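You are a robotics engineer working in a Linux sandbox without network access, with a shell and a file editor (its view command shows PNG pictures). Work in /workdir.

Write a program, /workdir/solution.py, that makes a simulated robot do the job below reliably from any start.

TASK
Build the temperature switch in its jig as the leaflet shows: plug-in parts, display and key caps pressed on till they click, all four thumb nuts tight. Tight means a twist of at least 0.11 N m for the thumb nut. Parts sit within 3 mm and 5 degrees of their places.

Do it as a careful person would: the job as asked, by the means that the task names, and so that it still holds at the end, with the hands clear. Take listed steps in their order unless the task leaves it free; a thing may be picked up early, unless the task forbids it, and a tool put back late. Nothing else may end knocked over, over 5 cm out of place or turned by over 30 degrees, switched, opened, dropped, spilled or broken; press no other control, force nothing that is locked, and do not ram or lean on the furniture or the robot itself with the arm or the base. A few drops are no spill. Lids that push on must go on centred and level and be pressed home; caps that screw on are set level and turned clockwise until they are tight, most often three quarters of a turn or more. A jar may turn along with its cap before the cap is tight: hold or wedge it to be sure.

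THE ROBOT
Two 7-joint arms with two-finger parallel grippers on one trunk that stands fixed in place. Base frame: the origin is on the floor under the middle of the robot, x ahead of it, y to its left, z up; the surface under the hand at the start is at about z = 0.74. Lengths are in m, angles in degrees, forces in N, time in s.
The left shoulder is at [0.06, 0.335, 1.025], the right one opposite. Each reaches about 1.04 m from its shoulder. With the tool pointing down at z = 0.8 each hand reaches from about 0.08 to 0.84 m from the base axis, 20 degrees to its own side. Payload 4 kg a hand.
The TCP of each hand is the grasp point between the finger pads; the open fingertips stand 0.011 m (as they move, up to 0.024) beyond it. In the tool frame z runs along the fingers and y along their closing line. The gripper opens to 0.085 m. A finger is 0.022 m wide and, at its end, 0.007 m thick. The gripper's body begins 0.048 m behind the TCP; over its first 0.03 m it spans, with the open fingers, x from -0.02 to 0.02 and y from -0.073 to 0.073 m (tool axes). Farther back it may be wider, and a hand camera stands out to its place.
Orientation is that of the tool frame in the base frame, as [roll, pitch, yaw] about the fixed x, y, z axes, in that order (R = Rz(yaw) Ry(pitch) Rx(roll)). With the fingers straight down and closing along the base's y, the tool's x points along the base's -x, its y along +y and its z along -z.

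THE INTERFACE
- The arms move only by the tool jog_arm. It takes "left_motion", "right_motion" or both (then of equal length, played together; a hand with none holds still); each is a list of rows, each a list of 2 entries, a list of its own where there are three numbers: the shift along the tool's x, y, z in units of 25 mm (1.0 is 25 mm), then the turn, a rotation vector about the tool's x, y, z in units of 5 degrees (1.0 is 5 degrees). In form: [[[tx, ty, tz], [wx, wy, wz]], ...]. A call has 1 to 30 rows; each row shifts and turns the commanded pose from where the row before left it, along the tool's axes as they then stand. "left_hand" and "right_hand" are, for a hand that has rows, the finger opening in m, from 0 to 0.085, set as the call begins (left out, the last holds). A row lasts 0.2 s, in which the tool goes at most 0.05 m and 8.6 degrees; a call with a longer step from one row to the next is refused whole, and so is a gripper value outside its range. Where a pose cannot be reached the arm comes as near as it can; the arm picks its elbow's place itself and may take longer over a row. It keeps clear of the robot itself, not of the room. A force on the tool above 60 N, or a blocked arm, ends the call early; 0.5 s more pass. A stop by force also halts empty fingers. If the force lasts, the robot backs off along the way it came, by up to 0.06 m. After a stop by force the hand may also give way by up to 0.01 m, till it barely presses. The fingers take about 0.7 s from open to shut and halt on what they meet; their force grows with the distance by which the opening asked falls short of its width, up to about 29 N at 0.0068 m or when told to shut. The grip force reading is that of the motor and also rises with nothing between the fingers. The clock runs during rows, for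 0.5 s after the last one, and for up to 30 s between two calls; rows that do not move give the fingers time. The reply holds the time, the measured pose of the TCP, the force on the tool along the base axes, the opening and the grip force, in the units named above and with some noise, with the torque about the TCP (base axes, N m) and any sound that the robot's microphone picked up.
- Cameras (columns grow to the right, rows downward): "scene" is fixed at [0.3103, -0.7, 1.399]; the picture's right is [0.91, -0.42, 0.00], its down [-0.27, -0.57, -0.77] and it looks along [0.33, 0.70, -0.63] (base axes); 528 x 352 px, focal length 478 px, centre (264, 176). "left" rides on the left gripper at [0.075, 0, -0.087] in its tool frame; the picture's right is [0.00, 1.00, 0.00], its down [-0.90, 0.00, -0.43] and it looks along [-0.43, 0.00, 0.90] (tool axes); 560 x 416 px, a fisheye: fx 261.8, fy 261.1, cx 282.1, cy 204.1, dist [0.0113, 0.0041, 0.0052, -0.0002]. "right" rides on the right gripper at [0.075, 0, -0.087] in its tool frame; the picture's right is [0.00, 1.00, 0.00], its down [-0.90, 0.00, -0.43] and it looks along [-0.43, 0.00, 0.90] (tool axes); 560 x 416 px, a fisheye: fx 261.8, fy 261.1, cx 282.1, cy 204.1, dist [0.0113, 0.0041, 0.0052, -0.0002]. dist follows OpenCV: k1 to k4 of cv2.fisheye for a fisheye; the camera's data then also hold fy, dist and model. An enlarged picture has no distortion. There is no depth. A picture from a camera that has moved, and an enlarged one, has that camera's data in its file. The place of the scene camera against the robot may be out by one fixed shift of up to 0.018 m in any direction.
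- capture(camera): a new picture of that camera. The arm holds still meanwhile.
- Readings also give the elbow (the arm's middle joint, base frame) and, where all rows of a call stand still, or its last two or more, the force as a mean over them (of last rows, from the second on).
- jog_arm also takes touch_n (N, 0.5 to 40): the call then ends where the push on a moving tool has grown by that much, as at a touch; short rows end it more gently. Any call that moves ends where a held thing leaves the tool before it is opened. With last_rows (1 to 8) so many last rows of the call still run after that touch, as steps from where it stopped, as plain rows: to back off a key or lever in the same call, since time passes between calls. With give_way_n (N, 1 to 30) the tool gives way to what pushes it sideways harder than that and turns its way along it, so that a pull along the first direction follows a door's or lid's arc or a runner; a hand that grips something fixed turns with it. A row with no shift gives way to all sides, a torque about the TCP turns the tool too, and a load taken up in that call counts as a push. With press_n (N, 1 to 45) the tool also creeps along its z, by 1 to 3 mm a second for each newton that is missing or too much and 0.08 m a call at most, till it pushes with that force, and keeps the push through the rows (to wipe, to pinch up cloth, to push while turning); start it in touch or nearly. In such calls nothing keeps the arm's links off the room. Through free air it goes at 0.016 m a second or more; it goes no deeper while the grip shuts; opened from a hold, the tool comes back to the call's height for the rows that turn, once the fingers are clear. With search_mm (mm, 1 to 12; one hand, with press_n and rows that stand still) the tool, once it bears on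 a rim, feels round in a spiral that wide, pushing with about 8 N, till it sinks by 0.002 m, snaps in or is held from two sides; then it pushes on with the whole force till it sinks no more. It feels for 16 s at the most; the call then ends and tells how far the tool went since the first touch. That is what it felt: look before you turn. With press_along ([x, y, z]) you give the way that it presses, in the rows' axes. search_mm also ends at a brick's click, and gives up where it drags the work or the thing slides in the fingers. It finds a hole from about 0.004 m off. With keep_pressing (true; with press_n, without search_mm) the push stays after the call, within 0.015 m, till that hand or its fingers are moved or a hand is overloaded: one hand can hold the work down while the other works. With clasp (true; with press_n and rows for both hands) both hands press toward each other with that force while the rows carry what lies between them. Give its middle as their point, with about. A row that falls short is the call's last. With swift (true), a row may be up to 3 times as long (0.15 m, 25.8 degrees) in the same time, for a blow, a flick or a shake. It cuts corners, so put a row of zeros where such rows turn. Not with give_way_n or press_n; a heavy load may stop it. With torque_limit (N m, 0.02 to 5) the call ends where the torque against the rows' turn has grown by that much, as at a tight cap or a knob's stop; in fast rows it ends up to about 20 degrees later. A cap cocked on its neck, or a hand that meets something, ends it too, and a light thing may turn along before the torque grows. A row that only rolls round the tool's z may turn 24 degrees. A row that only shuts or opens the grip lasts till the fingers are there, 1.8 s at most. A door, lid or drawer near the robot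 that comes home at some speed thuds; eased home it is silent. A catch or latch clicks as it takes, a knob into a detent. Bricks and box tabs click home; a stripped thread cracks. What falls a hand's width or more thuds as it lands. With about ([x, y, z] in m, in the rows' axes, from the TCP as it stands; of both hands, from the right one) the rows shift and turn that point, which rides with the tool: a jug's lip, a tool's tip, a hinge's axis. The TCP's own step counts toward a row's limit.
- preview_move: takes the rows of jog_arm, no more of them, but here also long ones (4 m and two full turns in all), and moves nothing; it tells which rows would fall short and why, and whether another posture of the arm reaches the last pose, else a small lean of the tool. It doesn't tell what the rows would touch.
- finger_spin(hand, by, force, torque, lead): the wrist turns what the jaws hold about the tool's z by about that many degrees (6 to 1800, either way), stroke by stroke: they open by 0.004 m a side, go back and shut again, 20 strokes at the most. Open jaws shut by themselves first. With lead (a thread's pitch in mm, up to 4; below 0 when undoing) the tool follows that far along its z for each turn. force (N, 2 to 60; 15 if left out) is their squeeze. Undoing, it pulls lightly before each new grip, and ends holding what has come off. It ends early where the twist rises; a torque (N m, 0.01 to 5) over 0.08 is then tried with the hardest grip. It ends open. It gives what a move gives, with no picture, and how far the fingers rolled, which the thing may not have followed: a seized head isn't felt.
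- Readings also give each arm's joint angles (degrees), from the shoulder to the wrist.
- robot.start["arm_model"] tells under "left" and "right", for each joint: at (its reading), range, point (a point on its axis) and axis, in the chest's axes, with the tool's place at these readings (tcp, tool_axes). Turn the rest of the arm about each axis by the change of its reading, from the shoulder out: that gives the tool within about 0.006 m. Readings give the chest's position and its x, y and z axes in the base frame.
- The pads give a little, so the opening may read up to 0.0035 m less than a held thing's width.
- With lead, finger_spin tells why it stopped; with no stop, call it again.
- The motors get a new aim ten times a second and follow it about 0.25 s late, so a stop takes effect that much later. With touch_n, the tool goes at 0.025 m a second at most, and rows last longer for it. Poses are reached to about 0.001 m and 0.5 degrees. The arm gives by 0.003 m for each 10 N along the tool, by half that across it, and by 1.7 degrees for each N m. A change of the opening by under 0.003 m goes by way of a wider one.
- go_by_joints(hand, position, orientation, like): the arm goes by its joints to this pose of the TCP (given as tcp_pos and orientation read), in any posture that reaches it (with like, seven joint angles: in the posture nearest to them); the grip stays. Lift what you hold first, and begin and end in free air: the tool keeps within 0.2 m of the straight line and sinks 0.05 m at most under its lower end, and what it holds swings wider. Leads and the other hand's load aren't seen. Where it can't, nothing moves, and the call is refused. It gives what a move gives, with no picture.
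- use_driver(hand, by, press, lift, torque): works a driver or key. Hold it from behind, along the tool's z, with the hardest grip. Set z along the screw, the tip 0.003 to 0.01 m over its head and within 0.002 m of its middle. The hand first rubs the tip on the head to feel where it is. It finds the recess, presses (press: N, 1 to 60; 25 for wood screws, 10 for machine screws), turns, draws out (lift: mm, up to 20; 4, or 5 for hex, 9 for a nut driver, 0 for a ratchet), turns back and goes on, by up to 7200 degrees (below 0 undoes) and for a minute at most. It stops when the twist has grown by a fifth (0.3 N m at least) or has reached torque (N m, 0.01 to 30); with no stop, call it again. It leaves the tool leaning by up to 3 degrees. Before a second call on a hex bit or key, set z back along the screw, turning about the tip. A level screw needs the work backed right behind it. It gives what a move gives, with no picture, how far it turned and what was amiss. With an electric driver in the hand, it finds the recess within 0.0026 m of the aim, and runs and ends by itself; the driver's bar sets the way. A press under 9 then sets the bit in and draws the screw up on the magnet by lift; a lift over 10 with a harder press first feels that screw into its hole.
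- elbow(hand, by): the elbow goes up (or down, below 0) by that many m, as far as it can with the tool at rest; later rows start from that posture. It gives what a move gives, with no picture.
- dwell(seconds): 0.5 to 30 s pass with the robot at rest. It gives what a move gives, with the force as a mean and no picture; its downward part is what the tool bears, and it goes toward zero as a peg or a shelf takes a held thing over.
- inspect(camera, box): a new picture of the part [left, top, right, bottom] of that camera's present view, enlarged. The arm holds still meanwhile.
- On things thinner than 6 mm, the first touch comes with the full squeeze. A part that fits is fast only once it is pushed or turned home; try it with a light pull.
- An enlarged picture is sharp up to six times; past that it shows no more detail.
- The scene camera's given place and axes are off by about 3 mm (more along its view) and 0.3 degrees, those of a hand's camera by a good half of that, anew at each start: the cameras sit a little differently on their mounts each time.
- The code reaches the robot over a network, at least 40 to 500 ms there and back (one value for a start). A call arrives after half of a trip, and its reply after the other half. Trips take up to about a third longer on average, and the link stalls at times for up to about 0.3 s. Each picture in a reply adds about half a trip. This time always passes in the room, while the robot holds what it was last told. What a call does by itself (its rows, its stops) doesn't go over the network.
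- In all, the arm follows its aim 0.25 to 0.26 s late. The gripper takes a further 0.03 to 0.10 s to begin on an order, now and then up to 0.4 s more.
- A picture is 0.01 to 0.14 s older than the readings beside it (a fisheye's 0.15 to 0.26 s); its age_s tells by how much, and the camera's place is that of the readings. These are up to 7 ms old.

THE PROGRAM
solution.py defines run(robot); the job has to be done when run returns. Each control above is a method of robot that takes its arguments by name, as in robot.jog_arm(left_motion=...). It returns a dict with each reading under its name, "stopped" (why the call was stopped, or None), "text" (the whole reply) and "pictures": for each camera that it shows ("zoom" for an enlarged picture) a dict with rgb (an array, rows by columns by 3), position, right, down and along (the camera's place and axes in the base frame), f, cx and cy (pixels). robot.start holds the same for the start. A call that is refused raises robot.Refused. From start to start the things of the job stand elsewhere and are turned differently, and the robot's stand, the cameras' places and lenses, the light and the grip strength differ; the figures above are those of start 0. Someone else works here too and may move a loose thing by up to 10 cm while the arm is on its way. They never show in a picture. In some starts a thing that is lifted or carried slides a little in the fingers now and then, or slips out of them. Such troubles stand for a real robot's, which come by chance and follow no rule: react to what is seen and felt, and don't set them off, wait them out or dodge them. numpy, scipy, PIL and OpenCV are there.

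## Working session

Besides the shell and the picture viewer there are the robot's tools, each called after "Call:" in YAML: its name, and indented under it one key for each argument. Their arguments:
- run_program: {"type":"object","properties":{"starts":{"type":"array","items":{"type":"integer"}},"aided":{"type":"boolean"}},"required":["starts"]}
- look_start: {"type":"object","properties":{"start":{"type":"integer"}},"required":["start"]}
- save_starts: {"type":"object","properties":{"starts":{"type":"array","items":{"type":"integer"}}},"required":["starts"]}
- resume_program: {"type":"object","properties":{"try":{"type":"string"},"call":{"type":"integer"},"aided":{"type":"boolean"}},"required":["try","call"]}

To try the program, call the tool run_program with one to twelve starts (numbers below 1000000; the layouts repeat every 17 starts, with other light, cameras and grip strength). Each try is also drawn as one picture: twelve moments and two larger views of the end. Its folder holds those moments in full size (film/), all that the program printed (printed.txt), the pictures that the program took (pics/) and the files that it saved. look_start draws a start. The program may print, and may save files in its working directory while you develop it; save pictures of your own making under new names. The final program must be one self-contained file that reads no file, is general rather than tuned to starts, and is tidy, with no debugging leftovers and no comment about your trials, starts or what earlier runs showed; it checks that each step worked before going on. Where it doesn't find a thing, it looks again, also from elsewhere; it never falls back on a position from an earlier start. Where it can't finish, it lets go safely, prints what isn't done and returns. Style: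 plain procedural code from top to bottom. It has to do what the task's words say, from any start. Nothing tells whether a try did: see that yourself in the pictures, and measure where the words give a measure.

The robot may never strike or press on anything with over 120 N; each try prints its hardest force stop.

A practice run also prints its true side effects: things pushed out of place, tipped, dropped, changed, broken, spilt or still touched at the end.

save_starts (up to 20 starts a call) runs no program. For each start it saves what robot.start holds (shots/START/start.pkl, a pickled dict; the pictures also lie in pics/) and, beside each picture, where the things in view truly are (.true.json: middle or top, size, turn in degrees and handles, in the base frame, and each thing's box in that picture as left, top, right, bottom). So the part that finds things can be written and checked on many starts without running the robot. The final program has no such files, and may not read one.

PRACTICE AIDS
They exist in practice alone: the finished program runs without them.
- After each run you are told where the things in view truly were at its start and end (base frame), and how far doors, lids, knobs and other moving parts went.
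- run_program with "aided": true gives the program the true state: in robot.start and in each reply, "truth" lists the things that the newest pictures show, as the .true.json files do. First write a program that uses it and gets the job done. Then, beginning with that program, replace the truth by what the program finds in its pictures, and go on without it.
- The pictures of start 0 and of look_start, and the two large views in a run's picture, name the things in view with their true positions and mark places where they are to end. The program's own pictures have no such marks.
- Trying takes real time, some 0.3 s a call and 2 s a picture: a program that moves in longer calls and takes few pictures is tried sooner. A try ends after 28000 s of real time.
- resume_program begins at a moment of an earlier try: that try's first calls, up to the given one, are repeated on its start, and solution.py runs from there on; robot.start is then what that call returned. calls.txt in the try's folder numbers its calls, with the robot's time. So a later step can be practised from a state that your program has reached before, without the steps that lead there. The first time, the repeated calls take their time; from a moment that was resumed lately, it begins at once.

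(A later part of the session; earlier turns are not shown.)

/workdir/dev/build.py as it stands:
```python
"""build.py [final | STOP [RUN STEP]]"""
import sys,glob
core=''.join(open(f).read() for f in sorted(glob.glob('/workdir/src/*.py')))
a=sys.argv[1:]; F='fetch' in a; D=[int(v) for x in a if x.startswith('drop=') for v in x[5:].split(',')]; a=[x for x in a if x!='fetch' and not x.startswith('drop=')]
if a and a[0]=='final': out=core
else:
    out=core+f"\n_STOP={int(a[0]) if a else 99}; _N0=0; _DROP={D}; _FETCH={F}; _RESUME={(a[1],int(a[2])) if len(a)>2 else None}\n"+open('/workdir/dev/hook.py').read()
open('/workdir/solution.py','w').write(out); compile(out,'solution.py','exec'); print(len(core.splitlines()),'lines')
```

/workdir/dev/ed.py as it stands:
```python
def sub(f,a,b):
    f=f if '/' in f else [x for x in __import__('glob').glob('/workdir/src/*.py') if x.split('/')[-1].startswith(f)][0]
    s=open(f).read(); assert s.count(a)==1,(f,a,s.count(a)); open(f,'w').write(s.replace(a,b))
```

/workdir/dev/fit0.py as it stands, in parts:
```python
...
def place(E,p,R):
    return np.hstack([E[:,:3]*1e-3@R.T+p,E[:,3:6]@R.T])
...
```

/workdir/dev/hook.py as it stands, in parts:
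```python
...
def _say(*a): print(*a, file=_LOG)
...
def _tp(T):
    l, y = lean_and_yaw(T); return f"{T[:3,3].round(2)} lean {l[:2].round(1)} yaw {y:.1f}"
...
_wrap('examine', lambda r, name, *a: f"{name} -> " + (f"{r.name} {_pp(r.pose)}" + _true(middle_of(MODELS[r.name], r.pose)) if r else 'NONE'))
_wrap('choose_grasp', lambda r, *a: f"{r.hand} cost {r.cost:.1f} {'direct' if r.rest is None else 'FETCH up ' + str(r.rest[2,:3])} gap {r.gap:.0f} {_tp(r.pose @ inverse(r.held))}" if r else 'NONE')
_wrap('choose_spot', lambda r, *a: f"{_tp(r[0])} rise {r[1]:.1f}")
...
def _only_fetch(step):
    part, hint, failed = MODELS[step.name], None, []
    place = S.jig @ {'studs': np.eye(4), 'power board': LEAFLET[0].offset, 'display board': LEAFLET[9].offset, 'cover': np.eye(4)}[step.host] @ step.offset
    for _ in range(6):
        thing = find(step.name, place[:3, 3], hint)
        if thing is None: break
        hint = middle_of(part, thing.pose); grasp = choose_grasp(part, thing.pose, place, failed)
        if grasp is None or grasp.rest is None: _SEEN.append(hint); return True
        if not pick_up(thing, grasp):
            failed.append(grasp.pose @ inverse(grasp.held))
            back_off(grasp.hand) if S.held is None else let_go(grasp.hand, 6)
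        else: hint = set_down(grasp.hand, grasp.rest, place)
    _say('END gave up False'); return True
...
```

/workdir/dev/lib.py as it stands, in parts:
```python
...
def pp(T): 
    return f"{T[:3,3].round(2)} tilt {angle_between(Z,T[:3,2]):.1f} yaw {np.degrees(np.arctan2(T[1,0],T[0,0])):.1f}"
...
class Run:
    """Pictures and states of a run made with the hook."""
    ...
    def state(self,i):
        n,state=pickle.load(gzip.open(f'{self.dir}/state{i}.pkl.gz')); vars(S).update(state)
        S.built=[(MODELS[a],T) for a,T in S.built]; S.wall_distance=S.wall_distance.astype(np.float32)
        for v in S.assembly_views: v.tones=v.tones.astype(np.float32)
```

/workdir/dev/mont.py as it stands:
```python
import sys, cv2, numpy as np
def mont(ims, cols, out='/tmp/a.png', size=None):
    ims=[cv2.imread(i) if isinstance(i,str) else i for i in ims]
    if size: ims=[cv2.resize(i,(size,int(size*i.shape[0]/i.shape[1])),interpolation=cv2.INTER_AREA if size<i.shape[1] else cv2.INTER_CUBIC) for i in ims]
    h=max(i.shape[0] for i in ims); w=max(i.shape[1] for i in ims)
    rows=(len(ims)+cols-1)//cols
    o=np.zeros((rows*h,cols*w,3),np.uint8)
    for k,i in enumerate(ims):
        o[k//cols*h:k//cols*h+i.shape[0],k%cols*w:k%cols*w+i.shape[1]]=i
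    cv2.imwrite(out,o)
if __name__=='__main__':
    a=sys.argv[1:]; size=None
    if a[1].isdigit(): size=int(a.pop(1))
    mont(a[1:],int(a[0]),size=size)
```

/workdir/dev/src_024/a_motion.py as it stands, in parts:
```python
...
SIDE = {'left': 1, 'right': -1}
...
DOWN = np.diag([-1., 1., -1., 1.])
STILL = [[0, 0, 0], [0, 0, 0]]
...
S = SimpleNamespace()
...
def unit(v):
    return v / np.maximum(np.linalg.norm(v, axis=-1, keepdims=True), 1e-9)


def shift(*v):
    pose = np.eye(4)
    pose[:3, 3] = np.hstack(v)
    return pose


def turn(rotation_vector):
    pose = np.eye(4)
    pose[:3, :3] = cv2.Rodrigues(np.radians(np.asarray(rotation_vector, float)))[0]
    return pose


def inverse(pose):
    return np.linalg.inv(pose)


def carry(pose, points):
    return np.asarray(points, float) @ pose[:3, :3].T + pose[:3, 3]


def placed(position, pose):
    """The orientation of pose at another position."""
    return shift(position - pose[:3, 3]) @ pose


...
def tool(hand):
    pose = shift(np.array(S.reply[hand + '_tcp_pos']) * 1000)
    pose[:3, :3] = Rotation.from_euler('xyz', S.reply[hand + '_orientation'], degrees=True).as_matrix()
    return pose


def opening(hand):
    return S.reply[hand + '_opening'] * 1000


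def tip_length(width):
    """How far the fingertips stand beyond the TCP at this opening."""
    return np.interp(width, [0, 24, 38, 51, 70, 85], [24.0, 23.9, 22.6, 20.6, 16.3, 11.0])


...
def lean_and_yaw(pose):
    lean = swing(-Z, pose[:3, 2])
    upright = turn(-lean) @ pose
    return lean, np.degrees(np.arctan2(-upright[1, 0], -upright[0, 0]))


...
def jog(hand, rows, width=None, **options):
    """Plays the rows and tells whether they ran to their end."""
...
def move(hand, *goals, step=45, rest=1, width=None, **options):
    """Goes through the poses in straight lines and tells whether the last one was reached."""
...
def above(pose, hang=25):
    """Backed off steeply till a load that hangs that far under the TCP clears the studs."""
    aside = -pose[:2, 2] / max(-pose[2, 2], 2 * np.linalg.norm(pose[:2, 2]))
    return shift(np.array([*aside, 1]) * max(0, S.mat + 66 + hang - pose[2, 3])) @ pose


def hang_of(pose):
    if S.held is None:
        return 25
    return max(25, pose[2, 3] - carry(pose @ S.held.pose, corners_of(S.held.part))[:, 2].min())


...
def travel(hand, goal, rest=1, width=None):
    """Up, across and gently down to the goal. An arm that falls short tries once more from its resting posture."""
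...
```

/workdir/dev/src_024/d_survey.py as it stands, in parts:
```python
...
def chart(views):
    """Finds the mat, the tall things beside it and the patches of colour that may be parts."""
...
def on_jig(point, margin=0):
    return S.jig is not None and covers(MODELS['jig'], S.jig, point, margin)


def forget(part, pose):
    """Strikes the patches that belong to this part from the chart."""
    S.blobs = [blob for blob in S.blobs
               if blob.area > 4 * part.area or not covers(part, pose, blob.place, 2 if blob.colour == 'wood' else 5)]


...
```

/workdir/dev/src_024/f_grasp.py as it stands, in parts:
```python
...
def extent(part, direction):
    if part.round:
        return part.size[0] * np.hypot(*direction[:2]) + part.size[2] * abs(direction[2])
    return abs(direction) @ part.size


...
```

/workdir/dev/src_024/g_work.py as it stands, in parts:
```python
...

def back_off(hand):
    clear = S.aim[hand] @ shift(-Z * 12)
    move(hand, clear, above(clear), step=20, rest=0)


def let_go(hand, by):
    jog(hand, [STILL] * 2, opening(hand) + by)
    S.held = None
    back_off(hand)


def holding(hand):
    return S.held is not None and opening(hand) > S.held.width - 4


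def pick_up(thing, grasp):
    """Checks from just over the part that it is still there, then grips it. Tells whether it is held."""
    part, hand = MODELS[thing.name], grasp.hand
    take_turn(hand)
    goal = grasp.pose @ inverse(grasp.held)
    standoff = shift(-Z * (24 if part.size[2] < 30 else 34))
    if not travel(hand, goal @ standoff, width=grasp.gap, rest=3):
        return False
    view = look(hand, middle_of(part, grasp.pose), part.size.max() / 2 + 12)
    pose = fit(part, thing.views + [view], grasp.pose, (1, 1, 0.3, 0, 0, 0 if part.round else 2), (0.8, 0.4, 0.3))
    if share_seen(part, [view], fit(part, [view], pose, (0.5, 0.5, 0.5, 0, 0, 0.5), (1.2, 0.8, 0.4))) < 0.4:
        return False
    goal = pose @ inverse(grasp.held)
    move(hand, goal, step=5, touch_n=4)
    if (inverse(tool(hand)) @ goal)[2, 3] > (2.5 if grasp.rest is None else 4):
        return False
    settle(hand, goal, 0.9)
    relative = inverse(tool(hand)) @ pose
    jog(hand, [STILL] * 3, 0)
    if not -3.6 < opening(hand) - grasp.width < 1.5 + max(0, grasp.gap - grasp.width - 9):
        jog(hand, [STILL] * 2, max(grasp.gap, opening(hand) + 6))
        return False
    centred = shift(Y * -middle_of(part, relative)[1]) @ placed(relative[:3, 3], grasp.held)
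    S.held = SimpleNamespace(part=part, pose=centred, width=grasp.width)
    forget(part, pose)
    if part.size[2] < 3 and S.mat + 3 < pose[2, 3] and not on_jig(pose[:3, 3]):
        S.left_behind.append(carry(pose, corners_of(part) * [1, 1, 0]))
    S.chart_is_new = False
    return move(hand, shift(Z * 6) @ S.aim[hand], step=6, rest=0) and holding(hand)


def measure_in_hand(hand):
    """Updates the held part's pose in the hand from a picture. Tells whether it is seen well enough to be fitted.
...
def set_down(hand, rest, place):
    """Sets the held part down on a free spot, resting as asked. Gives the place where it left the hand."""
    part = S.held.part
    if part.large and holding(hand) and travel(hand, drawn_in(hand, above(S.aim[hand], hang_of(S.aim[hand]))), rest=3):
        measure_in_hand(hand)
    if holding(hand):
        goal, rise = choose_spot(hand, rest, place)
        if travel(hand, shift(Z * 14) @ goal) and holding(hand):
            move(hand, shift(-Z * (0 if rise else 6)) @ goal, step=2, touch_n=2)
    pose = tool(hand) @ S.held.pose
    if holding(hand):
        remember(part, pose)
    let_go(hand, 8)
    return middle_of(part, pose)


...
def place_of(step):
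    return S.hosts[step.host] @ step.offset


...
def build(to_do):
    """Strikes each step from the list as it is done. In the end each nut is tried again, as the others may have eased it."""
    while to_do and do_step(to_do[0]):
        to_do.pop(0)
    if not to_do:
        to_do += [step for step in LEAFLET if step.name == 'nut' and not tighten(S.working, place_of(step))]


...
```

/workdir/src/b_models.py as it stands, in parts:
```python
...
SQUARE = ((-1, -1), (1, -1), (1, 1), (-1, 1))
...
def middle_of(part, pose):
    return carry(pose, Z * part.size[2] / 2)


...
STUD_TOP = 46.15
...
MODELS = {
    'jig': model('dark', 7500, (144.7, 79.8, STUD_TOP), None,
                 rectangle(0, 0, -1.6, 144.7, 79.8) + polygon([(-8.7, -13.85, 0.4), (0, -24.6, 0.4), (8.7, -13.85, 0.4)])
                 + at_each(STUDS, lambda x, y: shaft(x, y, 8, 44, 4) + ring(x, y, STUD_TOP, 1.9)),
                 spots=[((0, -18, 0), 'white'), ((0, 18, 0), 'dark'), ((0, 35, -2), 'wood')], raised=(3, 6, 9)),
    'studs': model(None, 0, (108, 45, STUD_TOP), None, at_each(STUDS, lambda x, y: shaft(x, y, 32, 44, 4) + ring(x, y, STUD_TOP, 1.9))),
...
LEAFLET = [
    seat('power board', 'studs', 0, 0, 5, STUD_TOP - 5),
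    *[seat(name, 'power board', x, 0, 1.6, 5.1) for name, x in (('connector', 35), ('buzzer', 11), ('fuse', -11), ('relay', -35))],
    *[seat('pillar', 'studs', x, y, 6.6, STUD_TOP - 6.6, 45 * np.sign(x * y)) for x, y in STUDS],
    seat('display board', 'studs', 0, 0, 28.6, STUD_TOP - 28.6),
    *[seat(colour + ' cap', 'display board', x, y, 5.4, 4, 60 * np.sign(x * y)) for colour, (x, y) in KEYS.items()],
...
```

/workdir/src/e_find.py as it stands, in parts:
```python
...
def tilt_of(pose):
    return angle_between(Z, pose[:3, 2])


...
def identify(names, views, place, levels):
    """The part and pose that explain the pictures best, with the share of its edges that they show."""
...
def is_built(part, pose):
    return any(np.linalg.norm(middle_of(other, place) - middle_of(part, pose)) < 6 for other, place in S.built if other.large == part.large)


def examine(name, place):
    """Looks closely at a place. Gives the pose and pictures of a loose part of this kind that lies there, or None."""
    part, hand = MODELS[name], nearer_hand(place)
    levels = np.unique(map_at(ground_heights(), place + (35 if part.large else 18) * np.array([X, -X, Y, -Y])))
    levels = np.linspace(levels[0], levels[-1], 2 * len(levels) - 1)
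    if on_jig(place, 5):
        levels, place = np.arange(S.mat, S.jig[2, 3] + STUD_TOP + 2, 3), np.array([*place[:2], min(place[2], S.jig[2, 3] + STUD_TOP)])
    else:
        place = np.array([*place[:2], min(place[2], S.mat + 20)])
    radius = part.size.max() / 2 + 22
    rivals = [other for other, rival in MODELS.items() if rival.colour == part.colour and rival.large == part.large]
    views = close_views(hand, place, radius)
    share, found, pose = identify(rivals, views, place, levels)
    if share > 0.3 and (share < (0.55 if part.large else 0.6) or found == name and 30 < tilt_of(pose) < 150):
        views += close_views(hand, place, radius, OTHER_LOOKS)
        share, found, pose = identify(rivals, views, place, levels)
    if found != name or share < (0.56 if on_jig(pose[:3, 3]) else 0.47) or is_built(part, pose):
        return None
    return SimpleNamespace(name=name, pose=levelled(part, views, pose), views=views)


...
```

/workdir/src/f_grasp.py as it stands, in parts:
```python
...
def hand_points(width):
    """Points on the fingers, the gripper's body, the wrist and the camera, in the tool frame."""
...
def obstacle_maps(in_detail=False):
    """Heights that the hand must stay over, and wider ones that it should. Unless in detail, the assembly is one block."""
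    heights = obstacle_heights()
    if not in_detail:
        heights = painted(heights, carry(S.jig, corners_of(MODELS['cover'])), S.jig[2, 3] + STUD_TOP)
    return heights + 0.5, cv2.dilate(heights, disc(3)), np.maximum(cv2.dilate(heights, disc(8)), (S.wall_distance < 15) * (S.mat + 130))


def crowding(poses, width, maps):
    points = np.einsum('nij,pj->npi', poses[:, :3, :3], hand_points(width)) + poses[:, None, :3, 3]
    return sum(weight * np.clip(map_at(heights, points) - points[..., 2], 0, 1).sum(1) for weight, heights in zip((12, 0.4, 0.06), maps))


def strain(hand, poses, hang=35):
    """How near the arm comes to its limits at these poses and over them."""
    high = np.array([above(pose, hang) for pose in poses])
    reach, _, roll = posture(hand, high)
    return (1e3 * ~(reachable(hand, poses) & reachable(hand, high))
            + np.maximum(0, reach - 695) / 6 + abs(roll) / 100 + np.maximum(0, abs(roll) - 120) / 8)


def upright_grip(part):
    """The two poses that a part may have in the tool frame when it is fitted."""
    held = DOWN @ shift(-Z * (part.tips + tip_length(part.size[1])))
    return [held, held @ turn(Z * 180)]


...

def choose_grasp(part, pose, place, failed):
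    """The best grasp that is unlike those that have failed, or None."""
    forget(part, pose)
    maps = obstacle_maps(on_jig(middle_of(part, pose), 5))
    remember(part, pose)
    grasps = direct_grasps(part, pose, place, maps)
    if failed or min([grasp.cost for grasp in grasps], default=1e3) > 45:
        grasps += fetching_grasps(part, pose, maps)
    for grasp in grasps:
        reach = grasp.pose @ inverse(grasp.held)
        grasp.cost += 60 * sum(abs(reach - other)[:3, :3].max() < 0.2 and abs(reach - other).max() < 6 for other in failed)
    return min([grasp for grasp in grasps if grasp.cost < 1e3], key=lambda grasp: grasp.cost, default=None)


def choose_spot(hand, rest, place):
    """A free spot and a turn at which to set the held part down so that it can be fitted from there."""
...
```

View /tmp/a.png

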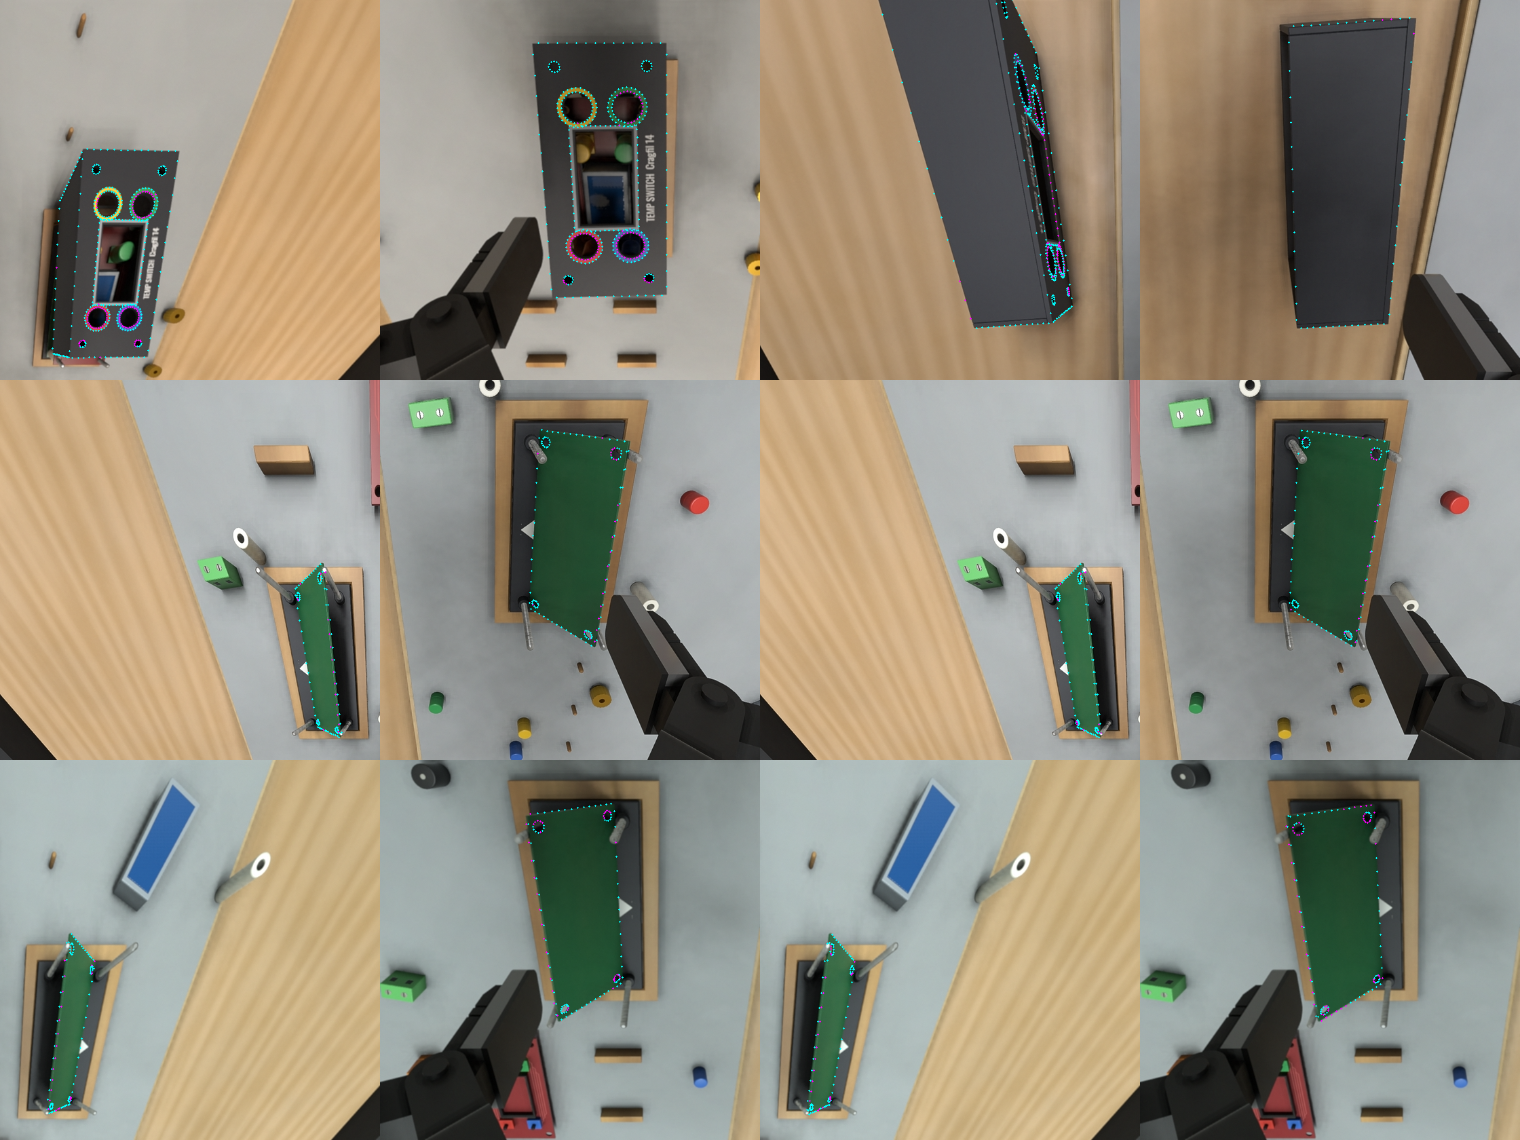

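```bash
cd /workdir; cat > /tmp/e.py <<'E'
exec(open('/workdir/dev/ed.py').read())
s=open('/workdir/src/f_grasp.py').read()
a=s.index('def upright_grip(part)'); b=s.index('def choose_grasp(')
s=s[:a]+'''def upright_grips(part):
    """The poses in the tool frame that a part may have when it is fitted, each with the width gripped."""
    grips = [(0, part.size[1], part.tips)] + ([(*part.socket[:2], part.size[2] + 0.5)] if part.socket else [])
    return [(DOWN @ turn(Z * spin) @ shift(-x, 0, -tips - tip_length(width)), width) for x, width, tips in grips for spin in (0, 180)]


def fitting_strain(hand, part, place):
    """The strain of fitting the part at its place, for each of its upright grips."""
    return np.array([strain(hand, (place @ inverse(held))[None], held[2, 3] - 3)[0] for held, _ in upright_grips(part)])


def direct_grasps(part, pose, place, maps):
    """Grasps square to the part from which the same hand can fit it. A board that lies flat is taken by its socket."""
    if tilt_of(pose) > (60 if part.large else 3):
        return []
    spun = [pose @ turn(Z * spin) for spin in (range(0, 360, 15) if part.round else (0, 180) if part.either_way else (0,))]
    at_place, grasps = {hand: fitting_strain(hand, part, place) for hand in SIDE}, []
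    for k, (held, width) in enumerate(upright_grips(part)):
        poses = np.array(spun) @ inverse(held)
        crowded = crowding(poses, width + 8, maps) + 8 * (width != part.size[1])
        for hand in SIDE:
            costs = crowded + strain(hand, poses, held[2, 3] - 3) + at_place[hand][k] + 3 * (hand != S.working)
            grasps += [SimpleNamespace(cost=cost, hand=hand, pose=option, reach=held, held=held, width=width, gap=width + 8, rest=None)
                       for cost, option in zip(costs, spun)]
    return grasps


def grip_frames(part, pose):
    """Frames in the part with Y along a line that the fingers can close on and Z as nearly up as its faces allow."""
    up, axes = pose[2, :3], [*np.eye(3), *-np.eye(3)]
    if part.round and abs(up[2]) < 0.7:
        closings, ups = [unit(np.cross(up, Z)) * sign for sign in (1, -1)], [unit(up * [1, 1, 0])]
    else:
        closings = [turn(Z * spin)[:3, 1] for spin in range(0, 360, 15)] if part.round else axes
        ups = [axis for axis in axes if axis @ up >= (0.45 if part.large else abs(up).max())]
    frames = []
    for up, closing in product(ups, closings):
        if abs(closing @ up) < 0.1 and extent(part, closing) < 70:
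            frames.append(np.eye(4))
            frames[-1][:3, :3] = np.column_stack([np.cross(closing, up), closing, up])
    return frames


def ways_to_rest(part, pose, frame):
    """Orientations in which a part gripped in this frame can be let go, each with a cost for how far from upright it ends.
    A part that is tipped over far enough falls the rest of the way; a large one is tipped about its length."""
    axis, across, angles = (X, 1, (40, 50, 60, 70, 75)) if part.large else (Y, 0, (70, 80, 90))
    topples = np.degrees(np.arctan2(extent(part, frame[:3, 2]), extent(part, frame[:3, across])))
    rests = []
    for tip_over in (0,) if tilt_of(pose) < 35 + 10 * (not part.large) else (0, *angles, *np.negative(angles)):
        short = (90 - abs(tip_over)) % 90
        upright = (turn(axis * 90 * np.sign(tip_over)) @ inverse(frame))[2, 2]
        if short < 0.62 * topples:
            rests.append((turn(axis * tip_over) @ inverse(frame), 150 * (1 - (abs(upright) if part.reversible else upright)) + 12 * short / topples))
    return rests


def fetching_grasps(part, pose, maps):
    """Leaning grasps that bring a part nearer, stand it up or take it out of a tight spot, to be set down again.
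    A tall part may be met askew, since the fingers square it as they shut."""
    options, middle, frames = [], Z * part.size[2] / 2, grip_frames(part, pose)
    pace = 3 if len(frames) > 4 or part.large else 1.5
    for frame in frames:
        length, width, height = (extent(part, axis) for axis in frame[:3, :3].T)
        width = max(width, part.socket[2] if part.socket else 0)
        along, up = np.arange(0.5 - length / 2, length / 2), np.arange(0.5 - height / 2, height / 2)
        contact = np.array(list(product(along, [0], up))) if not part.round else carry(inverse(frame), np.outer(
            np.arange(0.5, part.size[2]), Z) - middle)
        in_base = pose @ shift(middle) @ frame
        floor = in_base[2, 3] - extent(part, pose[2, :3]) / 2
        rests, profile = ways_to_rest(part, pose, frame), hand_points(width)
        ups = np.array([rest[2, :3] for rest, _ in rests])
        feet = np.array([extent(part, up) / 2 for up in ups])
        rolls = (0, -8, 8, -14, 14, -20, 20, -25, 25) if height > 30 else (0,)
        pitches = (0, -8, 8, -16, 16) + (() if part.large else (-24, 24, -32, 32, -40, 40, -45, 45, -50, 50))
        for pitch, roll, aside in product(pitches, rolls, (0,) if part.large else np.arange(-12, 12.1, pace)):
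            gap = min(85, width + 9 + 0.6 * abs(roll))
            tips, squared = (turn(Y * pitch) @ turn(X * angle) @ DOWN @ shift(X * aside) for angle in (roll, 0))
            corners = np.array([(11 * i, (gap / 2 + 7) * j, 0) for i, j in SQUARE])
            spare = carry(in_base @ tips, corners)[:, 2].min() - (floor + 1.3 if height > 3 else floor - 2.5)
            deepest = min(spare / -(in_base @ tips)[2, 2], 7, 20.5 - height / 2)
            for depth in deepest - np.arange(0, 11 - 2 * pace, pace):
                on_pad = carry(inverse(tips @ shift(Z * depth)), contact)
                hold = np.sum((abs(on_pad[:, 0]) < 10.5) & (on_pad[:, 2] < -0.3)) ** (1 if part.round else 0.5)
                if hold < 2.5:
                    continue
                reaching, gripping = (frame @ grip @ shift(Z * (depth - tip_length(width))) for grip in (tips, squared))
                drops = np.maximum(0, 1 - (carry(gripping, profile) @ ups.T).min(0) - feet)
                for (rest, cost), drop in zip(rests, drops):
                    if drop < (14 if part.large else 5):
                        cost += 45 + 3 * max(0, 7 - hold) + 0.6 * max(0, 13 - hold) + 2.5 * drop + abs(pitch) / 8 + abs(roll) / 3 + abs(aside) / 4
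                        options.append(SimpleNamespace(cost=cost, pose=pose, reach=inverse(shift(middle) @ reaching),
                                                       held=inverse(shift(middle) @ gripping), width=width, gap=gap, rest=rest))
    grasps = []
    for gap, hand in product({option.gap for option in options}, SIDE):
        group = [option for option in options if option.gap == gap]
        poses = np.array([pose @ inverse(option.reach) for option in group])
        costs = np.array([option.cost for option in group]) + strain(hand, poses) + 3 * (hand != S.working)
        best = np.argsort(costs)[:2500]
        for k, cost in zip(best, costs[best] + crowding(poses[best], gap, maps)):
            grasps.append(SimpleNamespace(**{**vars(group[k]), 'hand': hand, 'cost': cost}))
    return grasps


'''+s[b:]
open('/workdir/src/f_grasp.py','w').write(s)
sub('f_','''        reach = grasp.pose @ inverse(grasp.held)
        grasp.cost += 60 * sum(abs(reach - other)[:3, :3].max() < 0.2 and abs(reach - other).max() < 6 for other in failed)''',
'''        goal = grasp.pose @ inverse(grasp.reach)
        grasp.cost += 60 * sum(abs(goal - other)[:3, :3].max() < 0.2 and abs(goal - other).max() < 6 for other in failed)''')
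sub('g_','''    goal = grasp.pose @ inverse(grasp.held)
    standoff''','''    goal = grasp.pose @ inverse(grasp.reach)
    standoff''')
sub('g_','''    goal = pose @ inverse(grasp.held)
''','''    goal = pose @ inverse(grasp.reach)
''')
sub('g_','''failed.append(grasp.pose @ inverse(grasp.held))''','''failed.append(grasp.pose @ inverse(grasp.reach))''')
sub('g_','''    relative = inverse(tool(hand)) @ pose
''','''    middle = middle_of(part, inverse(tool(hand)) @ pose) * [1, 0, 1]
''')
sub('g_','''    centred = shift(Y * -middle_of(part, relative)[1]) @ placed(relative[:3, 3], grasp.held)
    S.held = SimpleNamespace(part=part, pose=centred, width=grasp.width)''','''    S.held = SimpleNamespace(part=part, pose=shift(middle - middle_of(part, grasp.held)) @ grasp.held, width=grasp.width)''')
sub('g_','''    return move(hand, shift(Z * 6) @ S.aim[hand], step=6, rest=0) and holding(hand)''',
'''    if part.large and on_jig(pose[:3, 3]):
        return move(hand, shift(Z * STUD_TOP) @ S.aim[hand], step=5, rest=0, touch_n=12) and holding(hand)
    return move(hand, shift(Z * 6) @ S.aim[hand], step=6, rest=0) and holding(hand)''')
sub('g_','''def back_off(hand):
    clear = S.aim[hand] @ shift(-Z * 12)''','''def back_off(hand, by=12):
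    clear = S.aim[hand] @ shift(-Z * by)''')
sub('g_','''    S.held = None
    back_off(hand)''','''    part, S.held = S.held.part, None
    back_off(hand, 32 if part.large else 12)''')
sub('g_','''    if part.large and holding(hand) and travel(''','''    if part.large and tilt_of(rest) < 1 and holding(hand) and travel(''')
sub('/workdir/dev/hook.py',"{_tp(r.pose @ inverse(r.held))}","w {r.width:.1f} {_tp(r.pose @ inverse(r.reach))}")
sub('/workdir/dev/hook.py',"failed.append(grasp.pose @ inverse(grasp.held))","failed.append(grasp.pose @ inverse(grasp.reach))")
E
python3 /tmp/e.py; cat > dev/t21.py <<'E'
exec(open('/workdir/dev/lib.py').read())
def P(p,tilt,yaw,ax=X): return shift(p)@turn(Z*yaw)@turn(ax*tilt)
def tp(T):
    l,y=lean_and_yaw(T); return f"{T[:3,3].round(1)} lean {l[:2].round(1)} yaw {y:.1f}"
for name,step,pn,pose in (('024_start46',15,'cover',P([588.92,55.13,773.16],14.2,-89.6,Y)),('024_start46',15,'cover',P([588.92,55.13,773.16],-14.2,-89.6,Y)),
   ('024_start4',15,'cover',P([404.68,-39.17,769.58],89.9,93.6)),('024_start4',15,'cover',P([444.68,-39.17,769.58],-89.9,93.6)),('024_start4',15,'cover',P([430,-39.17,781],180,93.6)),
   ('024_start10',0,'power board',P([590.67,-79.87,776.74],131.7,90)),('024_start10',0,'power board',P([590.67,-79.87,776.74],-131.7,90)),
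   ('024_start10',0,'power board',P([590.67,-79.87,776.74],48,90)),('024_start10',0,'power board',P([590.67,-79.87,776.74],-48,90)),
   ('024_start13',9,'display board',P([644.9,32.16,753.97],6.6,-88.7)),('024_start13',9,'display board',P([644.9,32.16,753.97],-6.6,-88.7)),('024_start49',9,'display board',P([421.2,59.2,739.9],0,-88.7))):
    R=Run(name); R.state(step); part=MODELS[pn]; st=LEAFLET[step]; t=time.time()
    g=choose_grasp(part,pose,place_of(st),[])
    print(name,pn,pp(pose),'->',None if g is None else f"{g.hand} {g.cost:.0f} w{g.width:.1f} gap{g.gap:.0f} {tp(g.pose@inverse(g.reach))} rest {None if g.rest is None else g.rest[2,:3]}",f'{time.time()-t:.1f}s')
    if g is not None and g.rest is not None:
        S.held=SimpleNamespace(part=part,pose=g.held,width=g.width); forget(part,pose); T,rise=choose_spot(g.hand,g.rest,place_of(st)); print('      spot',tp(T),round(rise,1),strain(g.hand,T[None]))
E
python3 dev/t21.py
```

```text
024_start46 cover [588.92  55.13 773.16] tilt 14.2 yaw -89.6 -> left 1 w59.0 gap67 [589.   44.6 814.6] lean [14.2  0.1] yaw 90.4 rest None 0.1s
024_start46 cover [588.92  55.13 773.16] tilt 14.2 yaw -89.6 -> left 1 w59.0 gap67 [588.8  65.6 814.6] lean [-14.2  -0.1] yaw 90.4 rest None 0.0s
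024_start4 cover [404.68 -39.17 769.58] tilt 89.9 yaw 93.6 -> right 50 w41.0 gap50 [425.1 -37.9 803.7] lean [ 0.  -0.1] yaw -86.4 rest [0.   0.34 0.94] 0.7s
      spot [537.3 257.3 794.3] lean [ 49.5 -49.5] yaw -45.0 2.4 [0.55]
024_start4 cover [444.68 -39.17 769.58] tilt 89.9 yaw 93.6 -> right 50 w41.0 gap50 [424.3 -40.5 803.7] lean [-0.   0.1] yaw -86.4 rest [ 0.   -0.34  0.94] 0.7s
      spot [600.  267.9 794.3] lean [70. -0.] yaw 180.0 2.4 [0.39]
024_start4 cover [430.   -39.17 781.  ] tilt 180.0 yaw 93.6 -> right 216 w59.0 gap68 [430.  -39.2 782.3] lean [ 0. -0.] yaw -86.4 rest [ 0.    0.94 -0.34] 0.5s
      spot [ 700.2 -154.7  801.3] lean [-18.1 -67.6] yaw -105.0 8.3 [0.61]
024_start10 power board [590.67 -79.87 776.74] tilt 131.7 yaw 90.0 -> right 62 w6.5 gap31 [600.4 -79.9 806.8] lean [ 0.  16.7] yaw -90.0 rest [0.   0.5  0.87] 0.7s
      spot [566.2 216.1 780.2] lean [ 52. -30.] yaw -30.0 0 [0.57]
024_start10 power board [590.67 -79.87 776.74] tilt 131.7 yaw 90.0 -> left 49 w6.5 gap16 [568.9 -79.9 800. ] lean [ -0.  -41.7] yaw 90.0 rest [ 0.   -0.5   0.87] 0.7s
      spot [572.9 246.7 780.2] lean [-58.  -15.5] yaw -165.0 0 [0.42]
024_start10 power board [590.67 -79.87 776.74] tilt 48.0 yaw 90.0 -> left 49 w6.5 gap16 [569.9 -79.9 801. ] lean [ -0. -42.] yaw 90.0 rest [0.   0.5  0.87] 0.8s
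      spot [ 392.9 -313.3  769.2] lean [-58.  -15.5] yaw 15.0 0 [0.56]
024_start10 power board [590.67 -79.87 776.74] tilt 48.0 yaw 90.0 -> left 12 w23.9 gap32 [571.3 -90.9 794.1] lean [ -0. -48.] yaw 90.0 rest None 0.1s
024_start13 display board [644.9   32.16 753.97] tilt 6.6 yaw -88.7 -> None 0.1s
024_start13 display board [644.9   32.16 753.97] tilt 6.6 yaw -88.7 -> left 589 w28.7 gap37 [647.8  32.2 779.4] lean [-0.1  6.6] yaw 91.3 rest None 0.1s
024_start49 display board [421.2  59.2 739.9] tilt 0.0 yaw -88.7 -> right 9 w28.7 gap37 [421.2  59.2 765.5] lean [ 0. -0.] yaw -88.7 rest None 0.1s
```

```bash
cd /workdir; cat > /tmp/e.py <<'E'
exec(open('/workdir/dev/ed.py').read())
sub('f_','(40, 50, 60, 70, 75)','(50, 60, 75)')
sub('f_','maps = obstacle_maps(on_jig(middle_of(part, pose), 5))','maps = obstacle_maps(on_jig(middle_of(part, pose), 30 if part.large else 5))')
sub('e_','''share < (0.56 if on_jig(pose[:3, 3]) else 0.47)''','''share < (0.56 if on_jig(pose[:3, 3]) and not part.large else 0.5 if part.large else 0.47)''')
E
python3 /tmp/e.py; python3 dev/t21.py | tail -9; cat > dev/t22.py <<'E'
# false positives of the tumbled search on the assembly / on other large things
exec(open('/workdir/dev/lib.py').read())
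for name,step,pn in (('023_start54',0,'power board'),('023_start54',9,'display board'),('023_start54',15,'cover'),('023_start46',9,'display board'),('023_start46',15,'cover'),('023_start44',0,'power board'),('023_start44',15,'cover')):
    R=Run(name); R.state(step); views=S.assembly_views; place=S.jig[:3,3]+40*Z
    levels=np.arange(S.mat,S.jig[2,3]+STUD_TOP+2,3)
    t=time.time(); share,found,pose=identify([pn],views,place,levels)
    print(name,pn,f'{time.time()-t:.0f}s',found,round(share,2),pp(pose),is_built(MODELS[pn],pose),flush=True)
E
python3 dev/t22.py
```

```text
      spot [566.2 216.1 780.2] lean [ 52. -30.] yaw -30.0 0 [0.57]
024_start10 power board [590.67 -79.87 776.74] tilt 131.7 yaw 90.0 -> left 49 w6.5 gap16 [568.9 -79.9 800. ] lean [ -0.  -41.7] yaw 90.0 rest [ 0.   -0.5   0.87] 0.6s
      spot [572.9 246.7 780.2] lean [-58.  -15.5] yaw -165.0 0 [0.42]
024_start10 power board [590.67 -79.87 776.74] tilt 48.0 yaw 90.0 -> left 49 w6.5 gap16 [569.9 -79.9 801. ] lean [ -0. -42.] yaw 90.0 rest [0.   0.5  0.87] 0.8s
      spot [ 392.9 -313.3  769.2] lean [-58.  -15.5] yaw 15.0 0 [0.56]
024_start10 power board [590.67 -79.87 776.74] tilt 48.0 yaw 90.0 -> left 12 w23.9 gap32 [571.3 -90.9 794.1] lean [ -0. -48.] yaw 90.0 rest None 0.1s
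024_start13 display board [644.9   32.16 753.97] tilt 6.6 yaw -88.7 -> right 415 w28.7 gap37 [642.   32.1 779.4] lean [ 0.1 -6.6] yaw -88.7 rest None 0.1s
024_start13 display board [644.9   32.16 753.97] tilt 6.6 yaw -88.7 -> left 15 w28.7 gap37 [647.8  32.2 779.4] lean [-0.1  6.6] yaw 91.3 rest None 0.0s
024_start49 display board [421.2  59.2 739.9] tilt 0.0 yaw -88.7 -> right 9 w28.7 gap37 [421.2  59.2 765.5] lean [ 0. -0.] yaw -88.7 rest None 0.1s
023_start54 power board 32s power board 0 [590.11  70.28 750.8 ] tilt 0.0 yaw 0.0 False
023_start54 display board 38s display board 0.49 [599.11  69.43 767.11] tilt 10.3 yaw -89.8 False
023_start54 cover 31s cover 0.42 [586.84  72.77 751.02] tilt 4.8 yaw -90.9 False
023_start46 display board 36s display board 0.43 [596.54  68.24 764.85] tilt 21.6 yaw -91.3 False
023_start46 cover 31s cover 0.45 [597.86  68.78 743.  ] tilt 12.2 yaw -89.9 True
023_start44 power board 30s power board 0 [590.07 -80.26 750.8 ] tilt 0.0 yaw 0.0 False
023_start44 cover 28s cover 0.41 [590.27 -79.11 747.34] tilt 4.3 yaw -90.6 True
```

```bash
cd /workdir; cat > /tmp/e.py <<'E'
exec(open('/workdir/dev/ed.py').read())
sub('e_','''share < (0.56 if on_jig(pose[:3, 3]) and not part.large else 0.5 if part.large else 0.47)''','''share < (0.56 if on_jig(pose[:3, 3]) else 0.47)''')
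s=open('/workdir/dev/hook.py').read()
s+='''
if _BIG:
    _ins2 = insert; _count = {}; _rng2 = []
    def insert(hand, step, place):
        if not _rng2: _rng2.append(np.random.default_rng(int(_time.time() * 1000) % 1000000))
        _count[step.name] = _count.get(step.name, 0) + 1
        if not MODELS[step.name].large or _count[step.name] > _BIG: return _ins2(hand, step, place)
        g = _rng2[0]; here = (tool(hand) @ S.held.pose)[:2, 3] - place[:2, 3]
        off = here * g.uniform(0, 1) if np.linalg.norm(here) > 50 and g.random() < 0.6 else g.uniform(-1, 1, 2) * g.choice([8, 20, 40])
        T = shift(off, 0) @ place @ inverse(S.held.pose)
        travel(hand, above(T, hang_of(T)), rest=0); w = opening(hand)
        if holding(hand): jog(hand, [STILL] * 2, w + 7); jog(hand, [STILL] * 2, 0)
        _say(f"  DROP {step.name} {off}"); return False
'''
open('/workdir/dev/hook.py','w').write(s)
sub('/workdir/dev/build.py',"a=[x for x in a if x!='fetch' and not x.startswith('drop=')]","B=sum(int(x[4:]) for x in a if x.startswith('big=')); a=[x for x in a if x!='fetch' and not x.startswith(('drop=','big='))]")
sub('/workdir/dev/build.py',"_DROP={D};","_DROP={D}; _BIG={B};")
E
python3 /tmp/e.py; python3 dev/build.py big=3 1; cat > dev/big.sh <<'E'
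#!/bin/bash
for d in /workdir/runs/$1_*; do echo "== $(basename $d)"; grep -E '^(END|Trace)|Error|^  (DROP|examine|choose_grasp|pick_up.*False|measure_in_hand.*False|insert|chart)|left the tool|force on the tool (was|rose|above)|blocked' $d/log.txt | sed -E "s/ \[[0-9.]+s\]//; s/ TRUE \[\('[a-z ]*', / T /; s/^  chart.*/  chart/; s/examine [a-z ]* -> [a-z ]*/ex /; s/choose_grasp/g/; s/ +/ /g" | cut -c1-${W:-105}; done
E
chmod +x dev/big.sh
```

```text
1411 lines
```

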